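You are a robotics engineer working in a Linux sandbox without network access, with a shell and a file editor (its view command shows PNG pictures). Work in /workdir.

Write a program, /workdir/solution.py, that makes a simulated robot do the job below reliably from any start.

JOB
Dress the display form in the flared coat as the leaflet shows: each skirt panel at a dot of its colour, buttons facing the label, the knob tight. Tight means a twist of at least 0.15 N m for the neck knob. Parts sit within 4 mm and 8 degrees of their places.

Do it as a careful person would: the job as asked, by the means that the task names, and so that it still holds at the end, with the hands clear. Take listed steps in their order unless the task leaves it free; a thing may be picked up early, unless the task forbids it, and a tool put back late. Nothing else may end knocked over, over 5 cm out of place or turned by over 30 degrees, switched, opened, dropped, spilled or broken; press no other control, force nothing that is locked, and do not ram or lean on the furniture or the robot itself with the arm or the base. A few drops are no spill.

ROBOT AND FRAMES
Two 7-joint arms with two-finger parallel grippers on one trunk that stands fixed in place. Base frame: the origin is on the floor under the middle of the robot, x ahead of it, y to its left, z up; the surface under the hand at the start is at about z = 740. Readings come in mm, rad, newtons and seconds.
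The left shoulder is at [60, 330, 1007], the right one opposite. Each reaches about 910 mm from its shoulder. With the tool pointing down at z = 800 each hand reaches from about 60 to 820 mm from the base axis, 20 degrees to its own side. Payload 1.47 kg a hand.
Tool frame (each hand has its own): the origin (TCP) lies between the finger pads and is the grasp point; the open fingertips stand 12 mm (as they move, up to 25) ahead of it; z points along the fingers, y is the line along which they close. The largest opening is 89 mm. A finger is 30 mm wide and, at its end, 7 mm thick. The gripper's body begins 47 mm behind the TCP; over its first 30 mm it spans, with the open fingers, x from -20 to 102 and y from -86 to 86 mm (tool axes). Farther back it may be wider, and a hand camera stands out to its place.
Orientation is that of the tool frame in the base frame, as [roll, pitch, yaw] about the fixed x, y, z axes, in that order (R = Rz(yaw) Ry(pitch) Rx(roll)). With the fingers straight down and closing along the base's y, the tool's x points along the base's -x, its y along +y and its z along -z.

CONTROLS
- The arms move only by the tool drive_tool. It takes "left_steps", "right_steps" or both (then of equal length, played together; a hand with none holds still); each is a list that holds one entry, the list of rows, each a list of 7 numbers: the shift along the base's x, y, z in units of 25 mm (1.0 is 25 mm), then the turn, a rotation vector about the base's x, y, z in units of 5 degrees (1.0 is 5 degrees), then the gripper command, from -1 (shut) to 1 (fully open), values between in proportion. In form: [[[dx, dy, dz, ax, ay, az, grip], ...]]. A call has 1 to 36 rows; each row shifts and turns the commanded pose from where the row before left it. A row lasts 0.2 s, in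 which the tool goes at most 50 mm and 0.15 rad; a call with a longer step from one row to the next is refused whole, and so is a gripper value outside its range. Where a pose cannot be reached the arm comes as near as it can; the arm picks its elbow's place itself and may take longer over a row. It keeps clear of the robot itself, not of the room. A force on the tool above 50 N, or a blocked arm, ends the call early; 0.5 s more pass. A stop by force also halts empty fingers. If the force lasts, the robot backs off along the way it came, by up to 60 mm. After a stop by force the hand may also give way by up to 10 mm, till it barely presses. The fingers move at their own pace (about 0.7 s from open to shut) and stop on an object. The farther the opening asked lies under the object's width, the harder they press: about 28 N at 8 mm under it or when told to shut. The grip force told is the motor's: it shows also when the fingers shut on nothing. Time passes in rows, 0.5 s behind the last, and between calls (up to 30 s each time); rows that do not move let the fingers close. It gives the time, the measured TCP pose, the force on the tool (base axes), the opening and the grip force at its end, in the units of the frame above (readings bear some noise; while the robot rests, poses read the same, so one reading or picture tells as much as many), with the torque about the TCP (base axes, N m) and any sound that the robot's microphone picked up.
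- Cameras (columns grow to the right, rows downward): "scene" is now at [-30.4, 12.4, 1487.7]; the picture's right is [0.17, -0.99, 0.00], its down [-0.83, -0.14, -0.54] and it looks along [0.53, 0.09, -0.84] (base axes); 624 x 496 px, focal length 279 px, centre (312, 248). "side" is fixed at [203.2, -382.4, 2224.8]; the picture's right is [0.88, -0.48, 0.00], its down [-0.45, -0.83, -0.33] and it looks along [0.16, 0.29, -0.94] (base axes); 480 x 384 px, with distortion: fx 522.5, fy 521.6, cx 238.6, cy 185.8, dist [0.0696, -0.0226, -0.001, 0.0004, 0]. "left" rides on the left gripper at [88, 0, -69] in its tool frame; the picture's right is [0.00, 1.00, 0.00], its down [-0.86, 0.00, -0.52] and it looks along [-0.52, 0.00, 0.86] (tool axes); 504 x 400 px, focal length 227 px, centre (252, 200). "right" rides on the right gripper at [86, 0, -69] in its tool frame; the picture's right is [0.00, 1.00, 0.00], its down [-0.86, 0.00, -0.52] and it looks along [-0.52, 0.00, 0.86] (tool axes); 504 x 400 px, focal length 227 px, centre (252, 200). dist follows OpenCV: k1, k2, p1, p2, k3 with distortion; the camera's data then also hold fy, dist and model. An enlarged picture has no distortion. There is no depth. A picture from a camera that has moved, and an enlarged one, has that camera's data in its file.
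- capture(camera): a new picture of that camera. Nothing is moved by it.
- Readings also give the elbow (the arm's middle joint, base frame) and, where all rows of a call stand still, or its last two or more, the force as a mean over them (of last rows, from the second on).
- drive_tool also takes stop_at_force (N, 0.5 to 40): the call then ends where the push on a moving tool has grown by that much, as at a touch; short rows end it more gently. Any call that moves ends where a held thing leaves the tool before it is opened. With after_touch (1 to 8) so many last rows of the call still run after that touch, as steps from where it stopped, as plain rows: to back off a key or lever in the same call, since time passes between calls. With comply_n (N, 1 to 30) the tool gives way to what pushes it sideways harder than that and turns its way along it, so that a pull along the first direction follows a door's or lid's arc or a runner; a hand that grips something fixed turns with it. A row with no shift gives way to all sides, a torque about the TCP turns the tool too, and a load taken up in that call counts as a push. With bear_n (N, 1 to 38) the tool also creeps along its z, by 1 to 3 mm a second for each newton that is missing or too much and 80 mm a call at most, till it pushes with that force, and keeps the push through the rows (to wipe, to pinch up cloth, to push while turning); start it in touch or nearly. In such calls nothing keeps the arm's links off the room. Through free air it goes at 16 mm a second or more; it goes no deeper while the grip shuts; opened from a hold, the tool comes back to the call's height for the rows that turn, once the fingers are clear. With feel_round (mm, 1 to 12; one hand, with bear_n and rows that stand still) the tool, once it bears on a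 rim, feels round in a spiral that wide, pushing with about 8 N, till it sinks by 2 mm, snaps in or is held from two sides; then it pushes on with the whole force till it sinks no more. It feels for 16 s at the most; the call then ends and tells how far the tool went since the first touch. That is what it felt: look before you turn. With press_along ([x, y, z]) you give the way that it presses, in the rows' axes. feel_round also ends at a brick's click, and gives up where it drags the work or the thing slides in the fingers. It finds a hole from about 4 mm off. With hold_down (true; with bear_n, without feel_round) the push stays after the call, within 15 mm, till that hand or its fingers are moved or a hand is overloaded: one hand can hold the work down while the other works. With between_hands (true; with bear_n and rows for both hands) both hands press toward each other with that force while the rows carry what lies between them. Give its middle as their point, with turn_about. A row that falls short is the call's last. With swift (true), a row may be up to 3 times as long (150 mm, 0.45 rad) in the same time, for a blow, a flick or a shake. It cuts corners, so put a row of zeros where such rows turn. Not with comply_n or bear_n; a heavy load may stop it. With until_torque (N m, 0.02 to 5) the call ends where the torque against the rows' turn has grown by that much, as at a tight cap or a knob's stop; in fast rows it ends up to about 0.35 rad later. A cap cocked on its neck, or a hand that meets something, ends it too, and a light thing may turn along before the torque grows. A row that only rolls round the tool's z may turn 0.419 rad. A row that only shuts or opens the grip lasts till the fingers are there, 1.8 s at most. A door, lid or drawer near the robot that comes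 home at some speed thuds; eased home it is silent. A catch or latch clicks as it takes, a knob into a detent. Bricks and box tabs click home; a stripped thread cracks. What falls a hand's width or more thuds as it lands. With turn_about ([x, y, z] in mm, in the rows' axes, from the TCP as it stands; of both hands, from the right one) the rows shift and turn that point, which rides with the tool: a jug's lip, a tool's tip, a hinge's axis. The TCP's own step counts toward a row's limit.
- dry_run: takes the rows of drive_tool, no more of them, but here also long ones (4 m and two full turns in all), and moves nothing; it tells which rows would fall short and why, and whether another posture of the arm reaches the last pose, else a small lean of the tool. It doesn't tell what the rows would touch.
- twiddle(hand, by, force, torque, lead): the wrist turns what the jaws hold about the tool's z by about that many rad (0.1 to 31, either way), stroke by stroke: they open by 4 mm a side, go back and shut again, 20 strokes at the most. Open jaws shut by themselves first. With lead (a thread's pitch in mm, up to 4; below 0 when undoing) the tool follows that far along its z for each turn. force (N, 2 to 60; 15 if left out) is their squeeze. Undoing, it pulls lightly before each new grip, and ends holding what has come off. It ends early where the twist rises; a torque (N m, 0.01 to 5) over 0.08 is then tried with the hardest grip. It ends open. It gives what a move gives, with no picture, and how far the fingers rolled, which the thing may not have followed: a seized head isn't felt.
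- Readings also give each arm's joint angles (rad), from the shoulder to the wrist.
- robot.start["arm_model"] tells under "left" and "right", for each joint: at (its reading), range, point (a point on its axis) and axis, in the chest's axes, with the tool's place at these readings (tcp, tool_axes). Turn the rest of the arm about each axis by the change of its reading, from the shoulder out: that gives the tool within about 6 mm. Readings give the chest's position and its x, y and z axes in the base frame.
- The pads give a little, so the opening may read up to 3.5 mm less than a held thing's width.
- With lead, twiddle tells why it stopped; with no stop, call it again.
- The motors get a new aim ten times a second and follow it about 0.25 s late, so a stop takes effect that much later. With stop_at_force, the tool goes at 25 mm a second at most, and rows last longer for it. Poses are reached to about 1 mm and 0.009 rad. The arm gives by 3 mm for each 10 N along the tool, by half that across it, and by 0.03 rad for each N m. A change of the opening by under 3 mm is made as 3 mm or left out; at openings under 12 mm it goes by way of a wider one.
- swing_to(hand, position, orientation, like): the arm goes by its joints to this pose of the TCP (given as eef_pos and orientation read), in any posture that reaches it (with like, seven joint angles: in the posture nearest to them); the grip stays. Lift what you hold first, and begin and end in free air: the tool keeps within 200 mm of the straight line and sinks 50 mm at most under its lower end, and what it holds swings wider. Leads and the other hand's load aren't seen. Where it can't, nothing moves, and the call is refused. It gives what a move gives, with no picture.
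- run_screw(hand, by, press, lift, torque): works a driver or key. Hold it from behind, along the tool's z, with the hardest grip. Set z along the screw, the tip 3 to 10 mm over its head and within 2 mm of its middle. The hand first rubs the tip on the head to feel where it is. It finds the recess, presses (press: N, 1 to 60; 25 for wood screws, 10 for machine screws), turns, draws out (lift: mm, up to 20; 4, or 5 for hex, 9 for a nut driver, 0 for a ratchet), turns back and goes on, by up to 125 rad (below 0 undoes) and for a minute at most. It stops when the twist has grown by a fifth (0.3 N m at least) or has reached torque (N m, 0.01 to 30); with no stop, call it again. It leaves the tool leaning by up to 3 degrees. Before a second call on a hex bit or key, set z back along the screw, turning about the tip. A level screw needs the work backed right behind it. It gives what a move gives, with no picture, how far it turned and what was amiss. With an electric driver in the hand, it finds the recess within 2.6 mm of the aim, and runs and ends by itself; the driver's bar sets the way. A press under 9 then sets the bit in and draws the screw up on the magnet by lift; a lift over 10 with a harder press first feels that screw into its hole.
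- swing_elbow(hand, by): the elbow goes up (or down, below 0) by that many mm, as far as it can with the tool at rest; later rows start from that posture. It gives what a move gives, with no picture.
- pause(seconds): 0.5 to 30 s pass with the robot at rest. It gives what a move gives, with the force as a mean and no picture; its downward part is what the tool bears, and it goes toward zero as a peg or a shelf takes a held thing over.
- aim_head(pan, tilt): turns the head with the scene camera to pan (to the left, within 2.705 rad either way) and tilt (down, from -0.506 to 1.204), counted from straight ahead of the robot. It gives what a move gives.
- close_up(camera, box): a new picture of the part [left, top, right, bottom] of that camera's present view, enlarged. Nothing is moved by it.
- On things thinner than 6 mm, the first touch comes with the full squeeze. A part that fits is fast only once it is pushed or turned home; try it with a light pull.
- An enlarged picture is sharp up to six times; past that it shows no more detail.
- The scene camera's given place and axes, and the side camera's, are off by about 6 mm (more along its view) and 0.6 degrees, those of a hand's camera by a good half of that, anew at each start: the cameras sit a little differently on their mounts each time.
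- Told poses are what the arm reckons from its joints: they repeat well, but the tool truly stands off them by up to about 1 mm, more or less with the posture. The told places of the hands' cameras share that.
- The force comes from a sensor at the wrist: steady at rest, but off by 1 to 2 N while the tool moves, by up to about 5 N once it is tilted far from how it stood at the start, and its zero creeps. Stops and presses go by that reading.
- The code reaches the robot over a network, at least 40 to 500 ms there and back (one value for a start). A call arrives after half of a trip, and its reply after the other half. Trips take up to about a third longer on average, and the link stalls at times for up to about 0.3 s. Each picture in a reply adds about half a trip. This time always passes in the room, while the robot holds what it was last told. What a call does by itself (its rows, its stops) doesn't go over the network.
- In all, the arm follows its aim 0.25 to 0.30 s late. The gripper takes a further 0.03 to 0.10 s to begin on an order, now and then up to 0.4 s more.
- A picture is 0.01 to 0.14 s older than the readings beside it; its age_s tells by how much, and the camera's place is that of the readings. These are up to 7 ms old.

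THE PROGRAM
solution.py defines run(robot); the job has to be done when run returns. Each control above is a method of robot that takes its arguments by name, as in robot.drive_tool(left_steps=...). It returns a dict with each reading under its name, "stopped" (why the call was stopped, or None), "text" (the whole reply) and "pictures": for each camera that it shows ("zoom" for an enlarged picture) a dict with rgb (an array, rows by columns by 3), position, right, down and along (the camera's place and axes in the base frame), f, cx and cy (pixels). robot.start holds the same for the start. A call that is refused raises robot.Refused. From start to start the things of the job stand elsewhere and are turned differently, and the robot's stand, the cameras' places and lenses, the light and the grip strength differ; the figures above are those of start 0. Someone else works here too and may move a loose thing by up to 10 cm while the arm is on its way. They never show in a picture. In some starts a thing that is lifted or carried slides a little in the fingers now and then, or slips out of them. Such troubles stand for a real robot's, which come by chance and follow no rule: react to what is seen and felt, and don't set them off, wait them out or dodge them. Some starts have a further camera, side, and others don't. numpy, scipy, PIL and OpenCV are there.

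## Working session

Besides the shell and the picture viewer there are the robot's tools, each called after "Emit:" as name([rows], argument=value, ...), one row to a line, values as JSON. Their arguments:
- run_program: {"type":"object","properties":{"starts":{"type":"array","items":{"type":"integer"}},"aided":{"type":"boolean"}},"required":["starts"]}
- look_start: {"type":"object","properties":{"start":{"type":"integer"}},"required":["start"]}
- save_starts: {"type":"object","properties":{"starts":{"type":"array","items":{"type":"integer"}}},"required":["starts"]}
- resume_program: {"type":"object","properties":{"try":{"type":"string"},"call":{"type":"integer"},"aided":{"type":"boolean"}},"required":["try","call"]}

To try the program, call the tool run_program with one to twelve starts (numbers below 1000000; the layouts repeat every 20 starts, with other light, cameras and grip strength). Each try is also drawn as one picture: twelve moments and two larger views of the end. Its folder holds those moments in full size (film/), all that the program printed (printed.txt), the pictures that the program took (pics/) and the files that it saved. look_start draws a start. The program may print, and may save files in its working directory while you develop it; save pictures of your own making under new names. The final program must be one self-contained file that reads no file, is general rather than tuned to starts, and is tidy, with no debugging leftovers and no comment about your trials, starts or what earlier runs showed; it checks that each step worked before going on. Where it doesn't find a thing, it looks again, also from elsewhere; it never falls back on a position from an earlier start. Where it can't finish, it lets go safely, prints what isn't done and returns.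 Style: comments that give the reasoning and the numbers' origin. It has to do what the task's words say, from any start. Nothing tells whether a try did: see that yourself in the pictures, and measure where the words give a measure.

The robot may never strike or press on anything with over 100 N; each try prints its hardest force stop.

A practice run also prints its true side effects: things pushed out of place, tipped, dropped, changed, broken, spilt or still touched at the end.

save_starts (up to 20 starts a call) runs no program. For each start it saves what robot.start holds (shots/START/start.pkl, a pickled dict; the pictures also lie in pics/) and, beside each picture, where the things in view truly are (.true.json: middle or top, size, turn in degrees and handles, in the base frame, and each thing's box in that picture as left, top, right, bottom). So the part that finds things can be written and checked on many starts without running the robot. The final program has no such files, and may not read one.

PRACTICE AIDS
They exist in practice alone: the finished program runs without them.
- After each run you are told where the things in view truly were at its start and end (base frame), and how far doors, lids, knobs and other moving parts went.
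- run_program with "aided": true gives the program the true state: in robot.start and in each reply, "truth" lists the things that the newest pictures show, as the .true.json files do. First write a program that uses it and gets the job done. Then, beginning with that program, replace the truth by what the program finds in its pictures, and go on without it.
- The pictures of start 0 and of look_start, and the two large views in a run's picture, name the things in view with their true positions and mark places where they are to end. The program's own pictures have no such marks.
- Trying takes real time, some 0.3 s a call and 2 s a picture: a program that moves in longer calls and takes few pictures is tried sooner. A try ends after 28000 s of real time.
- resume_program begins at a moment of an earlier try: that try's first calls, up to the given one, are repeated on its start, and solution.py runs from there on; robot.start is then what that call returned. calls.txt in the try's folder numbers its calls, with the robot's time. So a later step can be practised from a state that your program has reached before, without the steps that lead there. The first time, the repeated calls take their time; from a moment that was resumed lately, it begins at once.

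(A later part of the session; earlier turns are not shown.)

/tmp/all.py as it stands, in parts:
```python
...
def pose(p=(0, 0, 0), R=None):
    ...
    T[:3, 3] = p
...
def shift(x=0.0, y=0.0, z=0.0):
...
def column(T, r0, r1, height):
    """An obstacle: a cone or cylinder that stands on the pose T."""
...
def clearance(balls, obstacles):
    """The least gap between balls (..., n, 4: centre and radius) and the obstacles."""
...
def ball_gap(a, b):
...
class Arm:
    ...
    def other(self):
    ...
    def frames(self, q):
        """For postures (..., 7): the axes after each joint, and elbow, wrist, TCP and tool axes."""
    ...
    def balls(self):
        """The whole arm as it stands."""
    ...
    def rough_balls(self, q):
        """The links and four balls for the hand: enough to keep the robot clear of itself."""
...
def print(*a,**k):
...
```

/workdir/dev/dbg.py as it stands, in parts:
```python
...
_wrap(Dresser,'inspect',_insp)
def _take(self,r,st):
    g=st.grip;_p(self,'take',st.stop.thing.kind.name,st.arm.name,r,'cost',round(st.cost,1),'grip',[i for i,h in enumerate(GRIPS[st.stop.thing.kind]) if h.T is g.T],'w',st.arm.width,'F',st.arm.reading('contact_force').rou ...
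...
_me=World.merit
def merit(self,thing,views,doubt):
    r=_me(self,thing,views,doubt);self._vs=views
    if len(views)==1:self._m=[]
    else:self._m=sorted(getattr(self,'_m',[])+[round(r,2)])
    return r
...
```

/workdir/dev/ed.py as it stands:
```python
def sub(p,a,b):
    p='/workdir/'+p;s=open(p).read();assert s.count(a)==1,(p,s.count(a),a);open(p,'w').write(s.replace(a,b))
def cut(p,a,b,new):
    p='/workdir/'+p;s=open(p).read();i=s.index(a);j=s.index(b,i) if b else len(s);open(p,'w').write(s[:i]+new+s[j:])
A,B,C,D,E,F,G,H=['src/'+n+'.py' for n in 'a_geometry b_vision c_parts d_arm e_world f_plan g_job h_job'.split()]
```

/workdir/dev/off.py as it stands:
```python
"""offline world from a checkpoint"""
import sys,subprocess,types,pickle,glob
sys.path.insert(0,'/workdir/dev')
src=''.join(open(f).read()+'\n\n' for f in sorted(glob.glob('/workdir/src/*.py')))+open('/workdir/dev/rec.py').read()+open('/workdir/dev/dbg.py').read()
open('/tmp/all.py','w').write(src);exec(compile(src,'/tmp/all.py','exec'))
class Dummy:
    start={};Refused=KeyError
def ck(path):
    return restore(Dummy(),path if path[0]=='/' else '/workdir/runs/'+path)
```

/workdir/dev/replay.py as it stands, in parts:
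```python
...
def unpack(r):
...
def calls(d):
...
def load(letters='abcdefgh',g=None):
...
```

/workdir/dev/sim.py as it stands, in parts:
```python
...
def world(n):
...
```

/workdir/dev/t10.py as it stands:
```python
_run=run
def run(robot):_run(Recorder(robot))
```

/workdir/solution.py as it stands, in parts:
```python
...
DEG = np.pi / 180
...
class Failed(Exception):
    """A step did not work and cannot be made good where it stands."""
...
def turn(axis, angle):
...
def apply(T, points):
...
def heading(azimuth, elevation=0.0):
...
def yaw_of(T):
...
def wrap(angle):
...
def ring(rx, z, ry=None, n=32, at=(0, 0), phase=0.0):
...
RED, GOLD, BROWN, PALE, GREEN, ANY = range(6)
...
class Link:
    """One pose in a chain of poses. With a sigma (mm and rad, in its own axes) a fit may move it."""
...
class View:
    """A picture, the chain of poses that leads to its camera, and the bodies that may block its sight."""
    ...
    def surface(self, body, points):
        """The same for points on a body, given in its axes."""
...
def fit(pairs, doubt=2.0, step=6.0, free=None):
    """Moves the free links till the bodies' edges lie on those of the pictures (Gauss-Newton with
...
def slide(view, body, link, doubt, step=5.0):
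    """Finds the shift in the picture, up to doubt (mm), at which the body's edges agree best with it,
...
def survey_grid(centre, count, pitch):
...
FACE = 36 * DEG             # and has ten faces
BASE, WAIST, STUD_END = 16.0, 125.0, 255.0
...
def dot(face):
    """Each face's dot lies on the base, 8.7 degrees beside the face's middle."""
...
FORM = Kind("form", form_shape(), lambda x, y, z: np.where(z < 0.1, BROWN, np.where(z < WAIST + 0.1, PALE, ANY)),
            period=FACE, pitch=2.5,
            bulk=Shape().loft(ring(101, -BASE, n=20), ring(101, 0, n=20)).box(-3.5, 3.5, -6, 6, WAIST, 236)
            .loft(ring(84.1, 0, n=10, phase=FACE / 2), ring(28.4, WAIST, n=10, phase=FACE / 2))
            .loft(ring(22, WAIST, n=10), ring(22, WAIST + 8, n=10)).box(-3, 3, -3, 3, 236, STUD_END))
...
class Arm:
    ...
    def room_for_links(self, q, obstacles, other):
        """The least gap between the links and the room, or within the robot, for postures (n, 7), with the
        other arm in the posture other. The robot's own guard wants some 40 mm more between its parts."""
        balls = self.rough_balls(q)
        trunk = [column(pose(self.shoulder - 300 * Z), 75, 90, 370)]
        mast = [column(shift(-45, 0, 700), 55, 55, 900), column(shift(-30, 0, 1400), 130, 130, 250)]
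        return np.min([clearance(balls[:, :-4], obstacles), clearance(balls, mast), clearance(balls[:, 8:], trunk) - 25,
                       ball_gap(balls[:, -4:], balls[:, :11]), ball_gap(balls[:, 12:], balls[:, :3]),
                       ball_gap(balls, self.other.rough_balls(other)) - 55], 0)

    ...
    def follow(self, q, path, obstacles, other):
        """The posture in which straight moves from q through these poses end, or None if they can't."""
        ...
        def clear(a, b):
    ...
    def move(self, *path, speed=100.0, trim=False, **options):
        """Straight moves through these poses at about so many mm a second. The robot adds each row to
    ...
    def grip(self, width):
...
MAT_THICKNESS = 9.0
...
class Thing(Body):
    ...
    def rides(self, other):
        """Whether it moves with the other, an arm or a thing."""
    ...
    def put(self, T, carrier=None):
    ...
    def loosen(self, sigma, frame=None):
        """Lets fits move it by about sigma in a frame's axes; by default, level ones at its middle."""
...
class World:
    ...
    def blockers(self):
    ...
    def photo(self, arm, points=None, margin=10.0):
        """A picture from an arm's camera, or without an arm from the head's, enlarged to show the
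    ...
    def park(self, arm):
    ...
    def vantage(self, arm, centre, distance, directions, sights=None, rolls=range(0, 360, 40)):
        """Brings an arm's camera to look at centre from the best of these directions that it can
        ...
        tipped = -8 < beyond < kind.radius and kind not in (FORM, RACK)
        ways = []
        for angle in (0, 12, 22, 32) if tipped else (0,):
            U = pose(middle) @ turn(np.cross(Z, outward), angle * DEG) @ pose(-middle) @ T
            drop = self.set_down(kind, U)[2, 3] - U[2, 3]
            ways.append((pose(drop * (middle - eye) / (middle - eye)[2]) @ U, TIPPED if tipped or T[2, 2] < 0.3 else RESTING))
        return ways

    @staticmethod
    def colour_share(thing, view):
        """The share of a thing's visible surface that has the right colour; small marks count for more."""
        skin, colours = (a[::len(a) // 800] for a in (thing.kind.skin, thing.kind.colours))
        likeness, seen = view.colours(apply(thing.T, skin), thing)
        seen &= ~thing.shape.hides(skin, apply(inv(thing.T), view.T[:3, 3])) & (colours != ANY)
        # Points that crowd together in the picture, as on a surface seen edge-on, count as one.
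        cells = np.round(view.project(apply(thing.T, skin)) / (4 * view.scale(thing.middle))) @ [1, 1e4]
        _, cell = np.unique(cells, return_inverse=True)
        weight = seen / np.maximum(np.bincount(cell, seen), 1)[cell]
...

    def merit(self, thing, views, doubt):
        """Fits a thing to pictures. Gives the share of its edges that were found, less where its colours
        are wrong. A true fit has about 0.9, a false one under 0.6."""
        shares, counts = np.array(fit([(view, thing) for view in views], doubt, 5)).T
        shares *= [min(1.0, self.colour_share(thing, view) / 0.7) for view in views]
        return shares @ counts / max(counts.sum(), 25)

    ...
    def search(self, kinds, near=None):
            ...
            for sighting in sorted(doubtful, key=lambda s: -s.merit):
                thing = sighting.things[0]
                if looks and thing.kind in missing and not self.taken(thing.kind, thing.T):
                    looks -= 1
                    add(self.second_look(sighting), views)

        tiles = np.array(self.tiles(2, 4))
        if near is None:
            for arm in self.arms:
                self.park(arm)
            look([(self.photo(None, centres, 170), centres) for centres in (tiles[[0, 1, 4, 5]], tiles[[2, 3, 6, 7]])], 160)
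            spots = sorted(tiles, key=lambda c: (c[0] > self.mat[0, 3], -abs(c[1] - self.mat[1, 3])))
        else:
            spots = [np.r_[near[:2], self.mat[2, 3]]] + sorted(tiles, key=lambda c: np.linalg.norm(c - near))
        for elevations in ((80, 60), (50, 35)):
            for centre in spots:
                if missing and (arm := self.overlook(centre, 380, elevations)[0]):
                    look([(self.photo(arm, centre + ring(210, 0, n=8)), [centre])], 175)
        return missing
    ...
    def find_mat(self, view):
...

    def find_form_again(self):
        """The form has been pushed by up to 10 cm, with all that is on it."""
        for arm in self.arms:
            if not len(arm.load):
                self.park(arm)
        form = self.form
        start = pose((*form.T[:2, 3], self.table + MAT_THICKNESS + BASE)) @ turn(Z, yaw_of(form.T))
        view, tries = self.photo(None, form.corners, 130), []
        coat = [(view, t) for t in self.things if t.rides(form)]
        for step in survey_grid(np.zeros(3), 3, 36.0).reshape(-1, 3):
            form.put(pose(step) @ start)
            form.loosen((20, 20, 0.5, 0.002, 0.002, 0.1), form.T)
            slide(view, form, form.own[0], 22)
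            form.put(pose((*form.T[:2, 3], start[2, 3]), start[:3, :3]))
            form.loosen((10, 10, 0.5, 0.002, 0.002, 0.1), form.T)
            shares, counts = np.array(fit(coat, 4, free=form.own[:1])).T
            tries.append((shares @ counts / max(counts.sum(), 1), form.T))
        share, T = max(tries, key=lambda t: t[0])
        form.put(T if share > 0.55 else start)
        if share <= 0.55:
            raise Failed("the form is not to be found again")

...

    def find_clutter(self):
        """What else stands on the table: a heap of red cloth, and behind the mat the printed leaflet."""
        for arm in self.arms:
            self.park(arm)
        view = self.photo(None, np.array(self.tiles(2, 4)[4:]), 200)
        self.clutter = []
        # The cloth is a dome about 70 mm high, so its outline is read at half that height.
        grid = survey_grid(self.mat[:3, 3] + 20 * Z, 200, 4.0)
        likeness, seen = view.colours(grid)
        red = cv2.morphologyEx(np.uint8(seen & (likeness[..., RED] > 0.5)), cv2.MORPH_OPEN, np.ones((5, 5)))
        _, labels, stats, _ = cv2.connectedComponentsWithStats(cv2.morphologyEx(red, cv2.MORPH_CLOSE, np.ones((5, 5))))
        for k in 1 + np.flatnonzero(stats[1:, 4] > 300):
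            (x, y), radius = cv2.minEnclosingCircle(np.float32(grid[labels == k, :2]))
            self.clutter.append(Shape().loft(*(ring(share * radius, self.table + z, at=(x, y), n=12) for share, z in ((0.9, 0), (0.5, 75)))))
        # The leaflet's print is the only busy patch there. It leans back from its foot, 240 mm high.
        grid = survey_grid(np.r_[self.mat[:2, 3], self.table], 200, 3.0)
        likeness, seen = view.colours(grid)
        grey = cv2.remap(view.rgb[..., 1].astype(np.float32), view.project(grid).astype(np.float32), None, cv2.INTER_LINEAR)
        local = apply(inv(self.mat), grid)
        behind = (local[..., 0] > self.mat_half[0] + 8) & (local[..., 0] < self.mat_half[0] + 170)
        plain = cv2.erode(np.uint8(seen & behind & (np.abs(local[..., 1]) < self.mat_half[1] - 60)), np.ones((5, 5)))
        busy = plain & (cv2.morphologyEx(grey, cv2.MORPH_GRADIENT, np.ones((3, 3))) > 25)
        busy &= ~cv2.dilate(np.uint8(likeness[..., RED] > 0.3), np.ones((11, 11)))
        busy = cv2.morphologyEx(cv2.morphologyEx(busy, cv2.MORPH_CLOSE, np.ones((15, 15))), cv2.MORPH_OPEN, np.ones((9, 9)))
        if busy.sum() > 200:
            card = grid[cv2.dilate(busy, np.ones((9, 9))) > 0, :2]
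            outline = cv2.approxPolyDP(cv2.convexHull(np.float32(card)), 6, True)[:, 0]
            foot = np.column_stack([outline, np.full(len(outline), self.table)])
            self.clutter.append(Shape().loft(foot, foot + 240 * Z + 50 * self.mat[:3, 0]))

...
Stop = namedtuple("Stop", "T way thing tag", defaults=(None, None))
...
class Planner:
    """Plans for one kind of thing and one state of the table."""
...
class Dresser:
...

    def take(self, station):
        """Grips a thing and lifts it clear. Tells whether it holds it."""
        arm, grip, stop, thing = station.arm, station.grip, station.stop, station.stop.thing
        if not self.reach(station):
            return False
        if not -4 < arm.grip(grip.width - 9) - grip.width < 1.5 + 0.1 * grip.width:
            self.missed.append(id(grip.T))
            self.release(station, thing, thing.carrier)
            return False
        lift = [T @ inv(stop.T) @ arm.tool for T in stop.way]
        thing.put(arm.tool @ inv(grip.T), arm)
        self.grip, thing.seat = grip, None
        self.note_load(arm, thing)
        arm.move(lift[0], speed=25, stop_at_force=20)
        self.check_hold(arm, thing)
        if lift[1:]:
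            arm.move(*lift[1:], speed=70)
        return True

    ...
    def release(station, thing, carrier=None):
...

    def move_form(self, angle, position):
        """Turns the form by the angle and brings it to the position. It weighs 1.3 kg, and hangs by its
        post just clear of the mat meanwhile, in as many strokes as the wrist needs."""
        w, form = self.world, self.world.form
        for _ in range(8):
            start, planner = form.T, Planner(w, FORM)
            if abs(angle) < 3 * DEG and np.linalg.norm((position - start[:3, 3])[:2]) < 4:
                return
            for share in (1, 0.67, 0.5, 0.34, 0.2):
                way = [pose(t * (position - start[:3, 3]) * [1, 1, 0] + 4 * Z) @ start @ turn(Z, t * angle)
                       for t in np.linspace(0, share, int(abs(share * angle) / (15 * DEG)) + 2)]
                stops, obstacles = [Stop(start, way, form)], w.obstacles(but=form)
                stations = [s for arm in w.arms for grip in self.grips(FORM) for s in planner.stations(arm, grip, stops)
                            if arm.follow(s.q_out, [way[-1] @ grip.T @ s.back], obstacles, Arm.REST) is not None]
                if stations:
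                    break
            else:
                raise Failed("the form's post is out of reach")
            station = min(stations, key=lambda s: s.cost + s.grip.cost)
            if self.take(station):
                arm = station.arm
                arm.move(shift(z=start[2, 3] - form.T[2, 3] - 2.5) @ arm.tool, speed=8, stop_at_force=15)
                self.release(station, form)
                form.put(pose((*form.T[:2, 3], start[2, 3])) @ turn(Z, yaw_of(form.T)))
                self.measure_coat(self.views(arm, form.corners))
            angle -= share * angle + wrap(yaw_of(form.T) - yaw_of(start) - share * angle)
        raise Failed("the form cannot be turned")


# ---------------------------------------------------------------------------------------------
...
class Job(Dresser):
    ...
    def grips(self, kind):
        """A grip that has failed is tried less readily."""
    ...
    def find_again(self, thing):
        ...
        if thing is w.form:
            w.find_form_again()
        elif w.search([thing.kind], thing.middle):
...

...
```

```bash
cd /workdir/dev; cat > /tmp/guard.py <<'E'
exec(open('/workdir/dev/off.py').read());print=_b.print
import os
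d=ck('025_start68/'+sorted(os.path.basename(p) for p in glob.glob('/workdir/runs/025_start68/ck*'))[0])
A=d.rig.arms
ok=[];bad=[]
for run in sorted(glob.glob('/workdir/runs/02[345]_*')):
    f=open(run+'/log.pkl','rb');now=pickle.load(f);n=0
    while True:
        try:name,k,r=pickle.load(f)
        except Exception:break
        if isinstance(r,str):
            if name=='swing_to':
                h=k['hand'];o='right' if h=='left' else 'left'
                bad.append((os.path.basename(run),n,h,np.array(now[h+'_joint angles']),np.array(k['like']),np.array(now[o+'_joint angles']),r[:40]))
        else:
            n+=1;r.pop('pictures');now.update(r)
            if name in('swing_to','drive_tool'):
                h=k.get('hand') or ('left' if 'left_steps' in k else 'right');o='right' if h=='left' else 'left'
                ok.append((h,np.array(now[h+'_joint angles']),np.array(now[o+'_joint angles'])))
pickle.dump((ok,bad),open('/tmp/guard.pkl','wb'));print(len(ok),len(bad))
def terms(h,q,qo):
    a=A[h];balls=a.rough_balls(q[None])
    trunk = [column(pose(a.shoulder - 300 * Z), 75, 90, 370)]
    mast = [column(shift(-45, 0, 700), 55, 55, 900), column(shift(-30, 0, 1400), 130, 130, 250)]
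    return np.array([clearance(balls,mast[:1]),clearance(balls,mast[1:]),clearance(balls[:,8:],trunk)-25,ball_gap(balls[:, -4:], balls[:, :11]), ball_gap(balls[:, 12:], balls[:, :3]),ball_gap(balls, a.other.rough_balls(qo)) - 55])[:,0]
T=np.array([terms(*o) for o in ok]);print(np.percentile(T,[0,0.1,1,5,50],axis=0).round())
for run,n,h,q0,q,qo,r in bad:
    way=np.min([terms(h,x,qo) for x in np.linspace(q0,q,10)],0)
    print(run[4:],n,h[0],q.round(2),terms(h,q,qo).round().astype(int),way.round().astype(int),A[h].frames(q)[1].round(),r[:18])
E
python3 /tmp/guard.py
```

```text
Traceback (most recent call last):
  File "/tmp/guard.py", line 7, in <module>
    f=open(run+'/log.pkl','rb');now=pickle.load(f);n=0
FileNotFoundError: [Errno 2] No such file or directory: '/workdir/runs/023_start21/log.pkl'
```

```bash
cd /workdir/dev; sed -i "s#for run in sorted(glob.glob('/workdir/runs/02\[345\]_\*')):#for run in sorted(os.path.dirname(p) for p in glob.glob('/workdir/runs/02*/log.pkl')):#" /tmp/guard.py; python3 /tmp/guard.py; df -h /workdir | tail -1
```

```text
5441 48
[[ 26.  21. -16.  44.  66. -22.]
 [ 46.  45.   0.  63. 108.  -7.]
 [ 93.  89.  58.  82. 141.  68.]
 [165. 142. 115.  93. 189. 194.]
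 [240. 214. 242. 118. 277. 403.]]
start0 68 l [-0.71  0.97  1.05  2.76  1.27  2.   -1.39] [109 284  13  86 140  36] [109 284  13  86 140  33] [ 284.  462. 1152.] it found no way th
start0 68 l [-0.92  0.66  0.85  2.51  0.97  1.9  -0.58] [220 342  99  90 188  56] [220 294  90  90 176  56] [ 217.  470. 1218.] it found no way th
start0 107 l [-0.55  0.13  1.12  2.92  2.29  1.82 -1.35] [191 194  -3  94 109  16] [191 194  -3  87 109 -23] [ 137.  322. 1294.] it found no way th
start0 108 l [-0.55  0.13  1.12  2.92  2.29  1.82 -1.35] [191 194  -3  94 109  16] [191 194  -3  90 109 -23] [ 137.  322. 1294.] it found no way th
start0 109 l [-0.55  0.13  1.12  2.92  2.29  1.82 -1.35] [191 194  -3  94 109  15] [191 194  -3  91 109 -16] [ 137.  322. 1294.] it found no way th
start0 110 l [-0.55  0.13  1.12  2.92  2.29  1.82 -1.35] [191 194  -3  94 109  15] [191 194  -3  92 109  -3] [ 137.  322. 1294.] it found no way th
start0 145 l [-0.59  0.96  0.96  2.76  1.25  2.01 -1.36] [ 88 294   8  86 140  76] [ 88 275   8  86 140  70] [ 297.  438. 1151.] it found no way th
start0 145 l [-0.63  0.63  0.72  2.57  1.06  1.92 -0.77] [166 329  75  89 177  72] [166 275  75  89 177  70] [ 246.  424. 1220.] it found no way th
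start0 161 r [ 0.69 -0.32 -1.92  1.66  0.55  1.81  0.73] [228 262 228  94 260 470] [222 192 228  94 260 439] [   7. -438. 1280.] it found no way th
start0 162 r [ 0.69 -0.32 -1.92  1.66  0.55  1.81  0.73] [228 262 228  94 260 470] [228 216 228  94 260 461] [   7. -438. 1280.] it found no way th
start20 72 l [-1.    0.75  1.86  2.85 -2.13  1.44  2.29] [158 296  36 107 117 347] [158 283  36 107 117 347] [ 205.  462. 1231.] it found no way th
start20 177 l [ 2.5   0.64 -1.91  2.68  2.75  0.09 -1.12] [ 78  92  51 119 117 362] [ 78  90  51  95 117 362] [ -40.  195. 1253.] it found no way th
start20 177 l [ 2.25  0.09 -1.83  2.51  2.67 -0.35  0.54] [202 147  90 110 130 430] [202 147  90  95 130 430] [  92.  289. 1300.] it found no way th
start20 179 l [ 2.5   0.64 -1.91  2.68  2.75  0.09 -1.12] [ 78  92  51 119 117 362] [ 78  90  51 109 117 362] [ -40.  195. 1253.] it found no way th
start25 97 r [ 1.5   0.06 -0.66  2.24  1.86  1.1  -2.53] [190 137 137 116 242 173] [110 110 137 113 242 110] [  96. -273. 1297.] it found no way th
start25 130 r [ 0.83  0.62  0.23  1.1  -0.28  1.11 -0.39] [175 171 308 116 303 276] [175 171 270 116 285 264] [ 195. -166. 1216.] it found no way th
start25 302 l [ 0.74  0.29 -0.27  1.74  1.58  0.96 -1.86] [211 166 234 119 276 402] [152 166 234 108 276 317] [ 167.  251. 1273.] it found no way th
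start37 114 r [ 1.09  0.5  -0.29  1.67  0.81  0.54 -1.52] [151 142 249 122 280 317] [151 142 249 117 280 317] [ 160. -173. 1239.] it found no way th
start37 161 l [ 0.01 -0.07  0.34  2.73  0.42 -0.28 -0.54] [223 164  51 111 147 388] [223 164  51 111 147 388] [  90.  312. 1303.] it found no way th
start41 48 l [-0.15  1.07 -0.    0.64  0.47  1.62 -1.02] [282 365 334 101 307 491] [281 365 334 101 307 489] [ 339.  373. 1102.] it found no way th
start41 73 l [ 0.13  0.08 -0.19  2.39  0.29 -0.15 -0.43] [232 199 126 115 215 448] [232 199 126 115 215 448] [ 136.  330. 1295.] it found no way th
start41 160 l [-1.01  0.07  1.28  2.61 -2.42  1.21  2.33] [240 195  86 114 167 435] [240 195  86 114 167 435] [ 121.  333. 1298.] it found no way th
start41 217 r [ 0.44  0.24  0.32  2.32  0.46 -0.6  -0.52] [217 167 142 101 227 311] [182 146  91 101 184 274] [ 159. -265. 1280.] it found no way th
start41 275 l [ 0.43  0.74  0.31  0.95 -1.28  1.16 -0.65] [234 255 319 115 305 383] [234 255 269 115 286 383] [ 267.  218. 1190.] it found no way th
start41 351 r [ 0.4   0.94  0.51  1.25 -0.93  1.82  2.59] [240 298 312  94 298 362] [240 298 312  93 282 362] [ 293. -203. 1142.] it found no way th
start45 76 l [-1.09  0.34  1.29  2.2   2.16 -0.13 -0.16] [272 277 152 115 218 494] [269 263 100  97 161 435] [ 156.  406. 1278.] it found no way th
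start45 79 l [-1.46  0.78  1.59  2.58  1.11  0.32 -2.33] [301 366  76 122 176 474] [301 366  76 114 176 474] [ 135.  528. 1216.] it found no way th
start45 274 r [-0.15 -0.31  1.12  1.89 -0.7   1.66  2.66] [ 77  24 210 100 252 158] [ 77  24 210 100 252 158] [  -1. -273. 1293.] it found no way th
start45 286 r [ 0.88  1.11  0.85  1.18 -1.83  2.16  2.11] [150 256 321  79 277  26] [150 256 294  79 277  26] [ 206.  -90. 1106.] it found no way th
start45 287 r [ 0.88  1.11  0.85  1.18 -1.83  2.16  2.11] [150 256 321  79 277  26] [150 256 310  79 277  26] [ 206.  -90. 1106.] it found no way th
start49 97 l [ 2.64 -0.24 -1.74  2.41 -1.5   1.2   1.22] [233 203 129 114 204 251] [233 203 129 114 204 251] [ 153.  322. 1290.] it found no way th
start54 72 l [-1.16 -0.1   1.24  2.3   1.15  1.21 -1.58] [212 158 126 113 231 425] [166 124 125 113 220 368] [ 101.  299. 1300.] it found no way th
start54 103 r [ 0.35 -0.15  0.49  2.17  0.17  0.65 -1.01] [173 117 173 122 253 222] [173 117 173 117 253 222] [  52. -307. 1304.] it found no way th
start57 186 l [-0.68  0.14  1.27  2.71 -2.95  1.81  1.18] [224 196  64  94 153 332] [224 196  64  94 153 332] [ 135.  326. 1295.] it found no way th
start68 226 l [ 0.68  0.62  0.9   1.71 -1.45  1.95  2.16] [132 158 251  88 275   5] [132 158 251  88 275   5] [ 187.  173. 1226.] it found no way th
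start68 227 l [ 0.68  0.62  0.9   1.71 -1.45  1.95  2.16] [132 158 251  88 275   5] [132 158 251  88 275   5] [ 187.  173. 1226.] it found no way th
start68 228 l [ 0.68  0.62  0.9   1.71 -1.45  1.95  2.16] [132 158 251  88 275   5] [132 158 251  88 275   5] [ 187.  173. 1226.] it found no way th
start68 228 l [ 0.75  0.64  0.76  1.64 -1.26  1.84  2.22] [144 166 260  93 281  24] [144 166 260  93 281  24] [ 185.  163. 1219.] it found no way th
start68 230 l [ 1.16  0.52  0.2   1.68 -1.07  1.64  2.32] [104 123 255 100 280  25] [104 123 255  96 280  25] [ 125.  152. 1237.] it found no way th
start68 230 l [ 1.    0.57  0.4   1.64 -1.1   1.7   2.28] [123 140 260  98 281  28] [123 140 260  96 281  28] [ 149.  151. 1227.] it found no way th
start68 259 l [ 0.43  1.25  1.55  1.66 -1.94  2.48  2.36] [178 276 266  55 210  26] [178 250 266  55 210  26] [ 291.  166. 1098.] it found no way th
start68 260 l [ 0.43  1.25  1.55  1.66 -1.94  2.48  2.36] [178 276 266  55 210  26] [178 259 266  55 210  26] [ 291.  166. 1098.] it found no way th
start68 261 l [ 0.43  1.25  1.55  1.66 -1.94  2.48  2.36] [178 276 266  55 210  26] [178 260 266  55 210  26] [ 291.  166. 1098.] it found no way th
start68 261 l [ 0.43  1.14  1.44  1.64 -1.75  2.29  2.36] [186 272 267  73 237  29] [186 260 267  73 237  29] [ 284.  170. 1122.] it found no way th
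start68 339 r [-2.37  0.77  2.2   2.74 -2.54 -0.02  2.01] [272 327  24 117 116 481] [239 200  24 117 116 464] [ -41. -488. 1238.] it found no way th
start68 445 r [ 1.18  0.32 -1.17  1.82  1.21  1.83 -2.17] [191 149 221  93 272 382] [191 149 189  93 235 382] [ 147. -246. 1279.] it found no way th
start68 564 r [-0.66  0.55  1.66  1.66 -0.54  1.54  2.62] [276 270 253 104 283 333] [123 104 238 101 277 325] [ 209. -380. 1260.] it found no way th
start74 268 r [ 0.79  0.16 -0.49  2.66 -0.07 -0.83  0.13] [218 167  77  93 163 421] [218 167  77  93 163 419] [ 142. -283. 1289.] it found no way th
/dev/vda        252G  6.3G   75G   8% /
```

```bash
cd /workdir; rm -rf /tmp/src_ctx6; cp -r src /tmp/src_ctx6; python3 - <<'E'
exec(open('/workdir/dev/ed.py').read())
sub(D,"""other arm in the posture other. The robot's own guard wants some 40 mm more between its parts.""","""other arm in the posture other. The robot's own guard keeps the two arms' balls 85 mm apart.""")
sub(D,"self.other.rough_balls(other)) - 55]","self.other.rough_balls(other)) - 85]")
cut(E,"    def merit(self, thing, views, doubt):","    @staticmethod\n    def evidence",'''    def merit(self, thing, views, doubt, free=None):
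        """Fits a thing, with what rides on it, to pictures. Gives the share of the edges that were found,
        less where the colours are wrong. A true fit has about 0.9, a false one under 0.6."""
        riders = [t for t in self.things if t.rides(thing) and t is not thing]
        pairs = [(view, t) for t in [thing] + riders for view in views]
        shares, counts = np.array(fit(pairs, doubt, 5, free)).T
        shares *= [min(1.0, self.colour_share(t, view) / 0.7) for view, t in pairs]
        return shares @ counts / max(counts.sum(), 25)

''')
cut(E,"    def find_form_again(self):","    def find_clutter",'''    def find_form_again(self, doubt):
        """The form, with all that is on it, has been moved by up to doubt (mm) and may have turned."""
        for arm in self.arms:
            if not len(arm.load):
                self.park(arm)
        form = self.form
        view = self.photo(None, form.corners, 30 + doubt)

        def stand(T):
            form.put(pose((*T[:2, 3], self.table + MAT_THICKNESS + BASE)) @ turn(Z, yaw_of(T)))
            form.loosen((10, 10, 0.5, 0.002, 0.002, 0.1), form.T)

        def best(guesses):
            """Of equally good fits the first is kept, since the bare form looks the same from every face."""
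            tries = []
            for i, T in enumerate(guesses):
                stand(T)
                slide(view, form, form.own[0], 22)
                stand(form.T)
                tries.append((self.merit(form, [view], 4, form.own[:1]) - 0.1 * i / len(guesses), form.T))
            return max(tries, key=lambda t: t[0])

        start, steps = form.T, survey_grid(np.zeros(3), int(doubt / 33), 36.0).reshape(-1, 3)
        _, T = best([pose(step) @ start for step in sorted(steps, key=np.linalg.norm)])
        merit, T = best([pose(T[:3, 3], start[:3, :3]) @ turn(Z, a * DEG) for a in sorted(range(-48, 49, 8), key=abs)])
        stand(T if merit > 0.55 else start)
        if merit <= 0.55:
            raise Failed("the form is not to be found again")

    def base_views(self):
        """Pictures of the form's base: one from the head, and as long as more are asked for, from all round."""
        rim = apply(self.form.T, ring(100, -8))
        for arm in self.arms:
            self.park(arm)
        yield self.photo(None, rim)
        for azimuth in (180, 120, 240, 60, 300, 0):
            arm = self.arms[azimuth >= 180]
            self.park(arm.other)
            directions = [heading((azimuth + a) * DEG, e * DEG) for e in (40, 55) for a in (0, 30, -30)]
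            if self.vantage(arm, rim.mean(0) + 70 * heading(azimuth * DEG), 280, directions) is not None:
                yield self.photo(arm, rim)

    def read_marks(self, views):
        """Turns the form's x axis to the gold label on its rim, and reads which faces have the red dots."""
        def shown(points, weights):
            """The mean of a mix of tints over the pictures that show these points."""
            values = np.concatenate([tint[seen] @ weights for tint, seen in (v.surface(self.form, points) for v in views)])
            return values.mean() if len(values) >= len(points) else np.nan

        # The label is yellower and lighter than the dark wood of the rim.
        rim = np.array([100.5 * heading(a * DEG) + z * Z for a in range(-13, 14, 2) for z in (-5, -8, -11)])
        for view in self.base_views():
            views = views + [view]
            gold = np.array([shown(apply(turn(Z, k * FACE), rim), (0, 1, 0.5)) for k in range(10)])
            if np.nanmax(gold) > np.nanmedian(gold) + 0.14:
                break
        else:
            raise Failed("the FRONT label is not to be seen")
        self.form.put(self.form.T @ turn(Z, np.nanargmax(gold) * FACE))
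        self.form.loosen((30, 30, 10, 0.001, 0.001, 0.1))
        dots = np.array([dot(k) for k in range(10)])
        first = int(shown(dots[1::2], (1, 0, 0)) > shown(dots[0::2], (1, 0, 0)))
        self.faces = {RED: range(first, 10, 2), PALE: range(1 - first, 10, 2)}

''')
sub(E,'''        for arm in self.arms:
            self.park(arm)
        self.find_mat(self.photo(None, apply(''','''        for arm in self.arms:
            self.park(arm)
        self.find_mat(self.photo(None, apply(''')
sub(H,"            w.find_form_again()","            w.find_form_again(100)")
sub(G,'''    def take(self, station):
        """Grips a thing and lifts it clear. Tells whether it holds it."""''','''    def take(self, station, **guard):
        """Grips a thing and takes it along its way. Tells whether it holds it."""''')
sub(G,"            arm.move(*lift[1:], speed=70)\n","            arm.move(*lift[1:], speed=70, **guard)\n")
cut(G,"    def move_form(self",None,'''    def move_form(self, angle, position):
        """Turns the form by the angle and brings it to the position. It weighs 1.3 kg, and hangs by its
        post just clear of the mat meanwhile, in as many strokes as the wrist needs. Should it slide down
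        and drag, the post would wrench the jaws open, so a stroke ends where the twist rises."""
        w, form = self.world, self.world.form
        for _ in range(8):
            start, planner = form.T, Planner(w, FORM)
            if abs(angle) < 3 * DEG and np.linalg.norm((position - start[:3, 3])[:2]) < 4:
                return
            for share in (1, 0.67, 0.5, 0.34, 0.2):
                # The first 4 mm are asked for twice, since the arm gives by as much under the weight.
                way = [pose(t * (position - start[:3, 3]) * [1, 1, 0] + 4 * Z) @ start @ turn(Z, t * angle)
                       for t in (0, *np.linspace(0, share, int(abs(share * angle) / (15 * DEG)) + 2))]
                stops, obstacles = [Stop(start, way, form)], w.obstacles(but=form)
                stations = [s for arm in w.arms for grip in self.grips(FORM) for s in planner.stations(arm, grip, stops)
                            if arm.follow(s.q_out, [way[-1] @ grip.T @ s.back], obstacles, Arm.REST) is not None]
                if stations:
                    break
            else:
                raise Failed("the form's post is out of reach")
            station = min(stations, key=lambda s: s.cost + s.grip.cost)
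            if self.take(station, **({"until_torque": 0.2} if abs(angle) > 10 * DEG else {})):
                arm = station.arm
                arm.move(shift(z=start[2, 3] - form.T[2, 3] - 2.5) @ arm.tool, speed=8, stop_at_force=15)
                self.release(station, form)
                w.find_form_again(0)
            angle -= share * angle / 2 + wrap(yaw_of(form.T) - yaw_of(start) - share * angle / 2)
        raise Failed("the form cannot be turned")
''')
sub('dev/dbg.py',"def merit(self,thing,views,doubt):\n    r=_me(self,thing,views,doubt);self._vs=views","def merit(self,thing,views,doubt,free=None):\n    r=_me(self,thing,views,doubt,free);self._vs=views\n    if free:print('    form guess',round(r,2),thing.T[:2,3].round(),round(yaw_of(thing.T)/DEG))")
sub('dev/dbg.py',"def _take(self,r,st):","def _take(self,r,st,**k):")
E
dev/mk.sh abcdefgh dev/rec.py dev/dbg.py dev/t10.py; python3 -c "import ast;ast.parse(open('solution.py').read())"
cat > /tmp/ffa.py <<'E'
exec(open('/workdir/dev/off.py').read());print=_b.print
from replay import calls,unpack
import time
run='025_start63'
C=[c for c in calls('/workdir/runs/'+run) if not isinstance(c[2],str)]
d=ck(run+'/ck0172.pkl');w=d.world
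for i in range(173,188):print(i,C[i][0],C[i][1].get('camera'))
n=[i for i in range(173,188) if C[i][1].get('camera')=='scene'][-1]
for i in range(173,n):d.rig.now.update({k:v for k,v in C[i][2].items() if k!='pictures'})
pic=unpack(C[n][2])['pictures']['zoom']
w.park=lambda a:None
w.photo=lambda *a:View(pic,[Link(w.scene_camera.T,(1.5,0.002))],w.blockers(),w.casts['scene'])
# the three panels that were on it before the turn
P=[t for t in w.things if t.carrier is w.form];print([round(yaw_of(t.seat.T)/DEG) for t in P])
E
python3 /tmp/ffa.py; grep -n "INSPECT" runs/025_start63/trace.txt | cut -c1-100
```

```text
173 swing_to None
174 swing_to None
175 swing_to None
176 swing_to None
177 close_up left
178 swing_to None
179 swing_to None
180 swing_to None
181 swing_to None
182 swing_to None
183 close_up right
184 swing_to None
185 swing_to None
186 swing_to None
187 close_up scene
[0, -72, 72, 144, -144]
14:[63 130s] INSPECT red panel True [-0.3  0.  -0.6  0.2 -0.1 -0.1] form [609.6  59.9 764.8] 180.0
27:[83 161s] INSPECT red panel True [-0.2 -0.1 -0.2 -0.1  0.  -0. ] form [609.4  59.9 765. ] 179.9
40:[108 201s] INSPECT red panel True [-0.5  0.4 -0.4  0.  -0.3  0.1] form [609.3  59.4 765.5] 180.0
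56:[149 268s] INSPECT red panel True [ 0.1 -0.1 -0.3  0.2 -0.1 -0.3] form [608.9  59.1 764.7] -38.3
69:[172 302s] INSPECT red panel True [-0.3  0.1 -0.4  0.1  0.1  0. ] form [608.5  59.3 764.7] -38.6
```

```bash
cd /workdir; cat >> /tmp/ffa.py <<'E'
for t in P[3:]:w.things.remove(t)
t0=time.time();w.find_form_again(0);print(w.form.T[:3,3],yaw_of(w.form.T)/DEG,time.time()-t0)
w.form.put(shift(60,-50)@w.form.T@turn(Z,20*DEG))
t0=time.time();w.find_form_again(100);print(w.form.T[:3,3],yaw_of(w.form.T)/DEG,time.time()-t0)
E
cd /tmp; python3 /tmp/ffa.py | tail -n +17 | awk '/guess/{printf "%s %s%s%s%s;",$3,$4,$5,$6,$7;next}{print}' | cut -c1-2200
```

```text
0.37 [609.59.]-38;0.37 [609.59.]-38;0.3 [610.59.]-48;0.27 [610.59.]-30;0.34 [610.59.]-52;0.3 [609.59.]-22;0.4 [610.59.]-63;0.31 [608.59.]-14;0.73 [608.59.]-74;0.57 [609.59.]-2;0.73 [608.59.]-74;0.57 [609.59.]-2;0.43 [609.59.]-87;0.48 [610.59.]9;[607.57  58.97 765.48] -73.96776135499113 2.4049699306488037
0.07 [685.-0.]-55;0.1 [619.30.]-53;0.06 [679.-1.]-54;0.1 [653.59.]-54;0.1 [718.-11.]-55;0.05 [645.-18.]-54;0.19 [617.58.]-52;0.08 [709.-5.]-54;0.07 [711.24.]-56;0.1 [603.33.]-53;0.05 [681.-44.]-55;0.11 [654.61.]-53;0.1 [733.-14.]-54;0.03 [597.-7.]-54;0.25 [607.58.]-54;0.04 [612.-54.]-54;0.22 [618.59.]-52;0.1 [716.-40.]-55;0.1 [692.98.]-54;0.1 [736.-20.]-54;0.06 [726.27.]-53;0.05 [605.-72.]-54;0.3 [606.60.]-54;0.09 [729.-41.]-55;0.08 [726.98.]-54;0.03 [571.-8.]-54;0.07 [674.-101.]-54;0.11 [672.96.]-54;0.1 [776.-6.]-56;0.03 [572.-11.]-54;0.14 [575.45.]-53;0.07 [613.-99.]-55;0.12 [618.98.]-55;0.1 [710.-84.]-56;0.1 [705.117.]-55;0.09 [783.-16.]-53;0.11 [795.30.]-53;0.04 [571.-43.]-55;0.14 [580.64.]-55;0.06 [605.-95.]-54;0.14 [600.96.]-55;0.11 [725.-84.]-56;0.07 [724.109.]-54;0.09 [757.-52.]-52;0.1 [781.59.]-55;0.05 [570.-80.]-54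;0.1 [566.97.]-54;0.13 [795.-99.]-53;0.09 [794.98.]-54;0.35 [610.59.]-52;0.4 [610.59.]-63;0.29 [610.59.]-48;0.73 [608.59.]-74;0.36 [609.59.]-38;0.73 [608.59.]-74;0.27 [610.59.]-30;0.43 [609.59.]-87;0.3 [609.59.]-22;0.37 [609.59.]-93;0.32 [608.59.]-14;0.37 [609.59.]-101;0.57 [609.59.]-2;[607.57  58.97 765.48] -73.96756502114232 9.980720043182373
```

Emit:
run_program(starts=[63,69,81,95])

```text
start 63: the program ran to its end; ended at 1408 s after 1169 calls; force stops 0; side effects: none; picture: runs/026_start63/film.png
truly, at the start (base frame, mm): skirt panel middle [458.0, 273.0, 755.0], turned 180.0 degrees; skirt panel middle [524.0, 273.0, 755.0], turned 180.0 degrees; skirt panel middle [590.0, 273.0, 755.0], turned 180.0 degrees; skirt panel middle [656.0, 273.0, 755.0], turned 180.0 degrees; skirt panel middle [722.0, 273.0, 755.0], turned 180.0 degrees; skirt panel middle [458.0, -153.0, 755.0], turned 0.0 degrees; skirt panel middle [524.0, -153.0, 755.0], turned 0.0 degrees; skirt panel middle [590.0, -153.0, 755.0], turned 0.0 degrees; skirt panel middle [656.0, -153.0, 755.0], turned 0.0 degrees; skirt panel middle [722.0, -153.0, 755.0], turned 0.0 degrees; coat sleeve middle [670.0, 457.0, 816.0], turned 90.0 degrees; coat sleeve middle [670.0, 393.0, 816.0], turned -90.0 degrees; waist belt middle [721.0, -362.0, 755.0], turned -166.0 degrees; coat bodice middle [536.0, 574.0, 767.0], turned -40.0 degrees; stand collar middle [458.0, -331.0, 755.0], turned 104.0 degrees; neck disc middle [481.0, -386.0, 751.0], turned -91.0 degrees
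truly, at the end (base frame, mm): skirt panel middle [716.0, 88.0, 755.0], turned -135.0 degrees; skirt panel middle [608.0, 233.0, 755.0], turned 136.0 degrees; skirt panel middle [776.0, -227.0, 830.0], turned -13.0 degrees; skirt panel middle [735.0, -180.0, 834.0], turned -85.0 degrees; skirt panel middle [785.0, -122.0, 832.0], turned -173.0 degrees; skirt panel middle [461.0, -157.0, 755.0], turned 0.0 degrees; skirt panel middle [527.0, -157.0, 755.0], turned 0.0 degrees; skirt panel middle [591.0, -161.0, 755.0], turned 1.0 degrees; skirt panel middle [652.0, -282.0, 755.0], turned -8.0 degrees; skirt panel middle [796.0, -292.0, 750.0], turned -82.0 degrees; coat sleeve middle [673.0, 453.0, 815.0], turned 90.0 degrees; coat sleeve middle [673.0, 390.0, 815.0], turned -90.0 degrees; waist belt middle [724.0, -366.0, 755.0], turned -166.0 degrees; coat bodice middle [536.0, 574.0, 767.0], turned -40.0 degrees; stand collar middle [461.0, -335.0, 755.0], turned 104.0 degrees; neck disc middle [483.0, -390.0, 751.0], turned -96.0 degrees
Trying again: the form cannot be turned.
[679 894s] ASTRAY form [692. -51. 884.] None
[1000 1219s] ASTRAY form [ 766. -164.  887.] None
Trying again: there is no place to lay down the red panel.
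[1072 1297s] SET ASIDE red panel
[1072 1297s] ASTRAY red panel [703. 100. 792.] None
[1093 1325s] ASTRAY form [ 774. -168.  885.] None
Given up: it does not come right.
[1162 1403s] SET ASIDE red panel
Not done: 2 x red panel, 5 x cream panel, 1 x belt, 1 x bodice, 2 x sleeve, 1 x collar, 1 x neck disc, 1 x kno

start 69: the program ran to its end; ended at 834 s after 497 calls; force stops 0; side effects: none; picture: runs/026_start69/film.png
truly, at the start (base frame, mm): skirt panel middle [458.0, 273.0, 755.0], turned 180.0 degrees; skirt panel middle [524.0, 273.0, 755.0], turned 180.0 degrees; skirt panel middle [590.0, 273.0, 755.0], turned 180.0 degrees; skirt panel middle [656.0, 273.0, 755.0], turned 180.0 degrees; skirt panel middle [722.0, 273.0, 755.0], turned 180.0 degrees; skirt panel middle [458.0, -153.0, 755.0], turned 0.0 degrees; skirt panel middle [524.0, -153.0, 755.0], turned 0.0 degrees; skirt panel middle [590.0, -153.0, 755.0], turned 0.0 degrees; skirt panel middle [656.0, -153.0, 755.0], turned 0.0 degrees; skirt panel middle [722.0, -153.0, 755.0], turned 0.0 degrees; coat sleeve middle [670.0, 457.0, 816.0], turned 90.0 degrees; coat sleeve middle [670.0, 393.0, 816.0], turned -90.0 degrees; waist belt middle [756.0, -389.0, 752.0], turned -99.0 degrees; coat bodice middle [837.0, 369.0, 767.0], turned -99.0 degrees; stand collar middle [505.0, -385.0, 753.0], turned -98.0 degrees; neck disc middle [527.0, -305.0, 753.0], turned -50.0 degrees
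truly, at the end (base frame, mm): skirt panel middle [653.0, 25.0, 830.0], turned 54.0 degrees; skirt panel middle [558.0, 57.0, 830.0], turned -90.0 degrees; skirt panel middle [594.0, 7.0, 830.0], turned -18.0 degrees; skirt panel middle [653.0, 87.0, 830.0], turned 126.0 degrees; skirt panel middle [595.0, 106.0, 830.0], turned -162.0 degrees; skirt panel middle [663.0, 57.0, 830.0], turned 90.0 degrees; skirt panel middle [628.0, 106.0, 830.0], turned 162.0 degrees; skirt panel middle [569.0, 87.0, 830.0], turned -126.0 degrees; skirt panel middle [568.0, 27.0, 830.0], turned -54.0 degrees; skirt panel middle [626.0, 7.0, 830.0], turned 18.0 degrees; coat sleeve middle [670.0, 456.0, 815.0], turned 90.0 degrees; coat sleeve middle [670.0, 393.0, 815.0], turned -90.0 degrees; waist belt middle [611.0, 57.0, 898.0], turned -45.0 degrees; coat bodice middle [837.0, 369.0, 767.0], turned -99.0 degrees; stand collar middle [505.0, -385.0, 753.0], turned -99.0 degrees; neck disc middle [527.0, -305.0, 753.0], turned -50.0 degrees
[422 705s] ASTRAY bodice [842. 372. 763.] None
[431 719s] ASTRAY bodice [835. 369. 766.] None
[435 728s] ASTRAY bodice [836. 369. 766.] None
[439 735s] ASTRAY bodice [836. 368. 766.] None
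[443 742s] ASTRAY bodice [836. 369. 766.] None
[447 748s] ASTRAY bodice [836. 368. 767.] None
[451 754s] ASTRAY bodice [836. 369. 766.] None
[455 760s] ASTRAY bodice [835. 369. 765.] None
[459 767s] ASTRAY bodice [836. 368. 769.] None
[463 774s] ASTRAY bodice [836. 368. 766.] None
[467 780s] ASTRAY bodice [835. 369. 766.] None
[471 788s] ASTRAY bodice [836. 368. 766.] None
[475 795s] ASTRAY bodice [836. 368. 766.] None
[479 803s] ASTRAY bodice [836. 369. 766.] None
[483 810s] ASTRAY bodice [836. 369. 766.] None
[487 816s] ASTRAY bodice [835. 369. 766.] None
[491 823s] ASTRAY bodice [836. 368. 767.] None
Given up: it does not come right.
Not done: 1 x bodice, 2 x sleeve, 1 x collar, 1 x neck disc, 1 x knob.

start 81: the program ran to its end; ended at 1196 s after 611 calls; force stops 0; side effects: none; picture: runs/026_start81/film.png
truly, at the start (base frame, mm): skirt panel middle [508.0, 373.0, 755.0], turned 180.0 degrees; skirt panel middle [574.0, 373.0, 755.0], turned 180.0 degrees; skirt panel middle [640.0, 373.0, 755.0], turned 180.0 degrees; skirt panel middle [706.0, 373.0, 755.0], turned 180.0 degrees; skirt panel middle [772.0, 373.0, 755.0], turned 180.0 degrees; skirt panel middle [508.0, -53.0, 755.0], turned 0.0 degrees; skirt panel middle [574.0, -53.0, 755.0], turned 0.0 degrees; skirt panel middle [640.0, -53.0, 755.0], turned 0.0 degrees; skirt panel middle [706.0, -53.0, 755.0], turned 0.0 degrees; skirt panel middle [772.0, -53.0, 755.0], turned 0.0 degrees; coat sleeve middle [720.0, 557.0, 816.0], turned 90.0 degrees; coat sleeve middle [720.0, 493.0, 816.0], turned -90.0 degrees; waist belt middle [483.0, -233.0, 755.0], turned -106.0 degrees; coat bodice middle [814.0, 567.0, 799.0], turned -150.0 degrees; stand collar middle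 [663.0, -267.0, 755.0], turned -9.0 degrees; neck disc middle [644.0, -207.0, 753.0], turned -115.0 degrees
truly, at the end (base frame, mm): skirt panel middle [645.0, 108.0, 830.0], turned -18.0 degrees; skirt panel middle [704.0, 189.0, 830.0], turned 126.0 degrees; skirt panel middle [609.0, 158.0, 830.0], turned -90.0 degrees; skirt panel middle [704.0, 127.0, 830.0], turned 54.0 degrees; skirt panel middle [645.0, 208.0, 830.0], turned -162.0 degrees; skirt panel middle [678.0, 208.0, 830.0], turned 162.0 degrees; skirt panel middle [713.0, 158.0, 830.0], turned 90.0 degrees; skirt panel middle [619.0, 189.0, 830.0], turned -126.0 degrees; skirt panel middle [619.0, 127.0, 830.0], turned -54.0 degrees; skirt panel middle [677.0, 109.0, 830.0], turned 18.0 degrees; coat sleeve middle [720.0, 556.0, 815.0], turned 90.0 degrees; coat sleeve middle [661.0, 209.0, 942.0], turned 90.0 degrees; waist belt middle [661.0, 158.0, 898.0], turned -135.0 degrees; coat bodice middle [661.0, 159.0, 954.0], turned -90.0 degrees; stand collar middle [663.0, -267.0, 755.0], turned -10.0 degrees; neck disc middle [644.0, -207.0, 753.0], turned -115.0 degrees
[509 931s] ASTRAY sleeve [720. 556. 815.] None
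Given up: the sleeve is not to be found again.
Not done: 1 x sleeve, 1 x collar, 1 x neck disc, 1 x knob.

start 95: the program ran to its end; ended at 990 s after 516 calls; force stops 0; side effects: none; picture: runs/026_start95/film.png
truly, at the start (base frame, mm): skirt panel middle [408.0, 273.0, 755.0], turned 180.0 degrees; skirt panel middle [474.0, 273.0, 755.0], turned 180.0 degrees; skirt panel middle [540.0, 273.0, 755.0], turned 180.0 degrees; skirt panel middle [606.0, 273.0, 755.0], turned 180.0 degrees; skirt panel middle [672.0, 273.0, 755.0], turned 180.0 degrees; skirt panel middle [408.0, -153.0, 755.0], turned 0.0 degrees; skirt panel middle [474.0, -153.0, 755.0], turned 0.0 degrees; skirt panel middle [540.0, -153.0, 755.0], turned 0.0 degrees; skirt panel middle [606.0, -153.0, 755.0], turned 0.0 degrees; skirt panel middle [672.0, -153.0, 755.0], turned 0.0 degrees; coat sleeve middle [620.0, 457.0, 816.0], turned 90.0 degrees; coat sleeve middle [620.0, 393.0, 816.0], turned -90.0 degrees; waist belt middle [417.0, -348.0, 755.0], turned 16.0 degrees; coat bodice middle [792.0, 435.0, 767.0], turned 96.0 degrees; stand collar middle [675.0, -352.0, 755.0], turned 2.0 degrees; neck disc middle [617.0, -371.0, 753.0], turned 135.0 degrees
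truly, at the end (base frame, mm): skirt panel middle [509.0, 60.0, 830.0], turned -90.0 degrees; skirt panel middle [546.0, 10.0, 830.0], turned -18.0 degrees; skirt panel middle [604.0, 29.0, 830.0], turned 54.0 degrees; skirt panel middle [545.0, 110.0, 830.0], turned -162.0 degrees; skirt panel middle [604.0, 91.0, 830.0], turned 126.0 degrees; skirt panel middle [519.0, 30.0, 830.0], turned -54.0 degrees; skirt panel middle [577.0, 10.0, 830.0], turned 18.0 degrees; skirt panel middle [577.0, 110.0, 830.0], turned 162.0 degrees; skirt panel middle [518.0, 90.0, 830.0], turned -126.0 degrees; skirt panel middle [614.0, 60.0, 830.0], turned 90.0 degrees; coat sleeve middle [620.0, 456.0, 815.0], turned 90.0 degrees; coat sleeve middle [620.0, 393.0, 815.0], turned -90.0 degrees; waist belt middle [561.0, 60.0, 898.0], turned 19.0 degrees; coat bodice middle [792.0, 435.0, 767.0], turned 96.0 degrees; stand collar middle [675.0, -352.0, 755.0], turned 2.0 degrees; neck disc middle [617.0, -371.0, 753.0], turned 135.0 degrees
[438 844s] ASTRAY bodice [791. 435. 767.] None
[445 859s] ASTRAY bodice [791. 436. 766.] None
[449 868s] ASTRAY bodice [791. 436. 766.] None
[455 885s] ASTRAY bodice [791. 435. 766.] None
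[459 892s] ASTRAY bodice [791. 436. 767.] None
[463 903s] ASTRAY bodice [791. 435. 766.] None
[467 910s] ASTRAY bodice [791. 436. 766.] None
[471 917s] ASTRAY bodice [791. 436. 766.] None
[475 924s] ASTRAY bodice [791. 436. 767.] None
[479 930s] ASTRAY bodice [790. 436. 766.] None
[483 937s] ASTRAY bodice [791. 435. 766.] None
[487 944s] ASTRAY bodice [791. 435. 767.] None
[491 951s] ASTRAY bodice [791. 436. 766.] None
[495 958s] ASTRAY bodice [791. 436. 767.] None
[499 964s] ASTRAY bodice [791. 435. 766.] None
[503 970s] ASTRAY bodice [792. 436. 766.] None
[507 976s] ASTRAY bodice [792. 435. 766.] None
Given up: it does not come right.
Not done: 1 x bodice, 2 x sleeve, 1 x collar, 1 x neck disc, 1 x knob.
```

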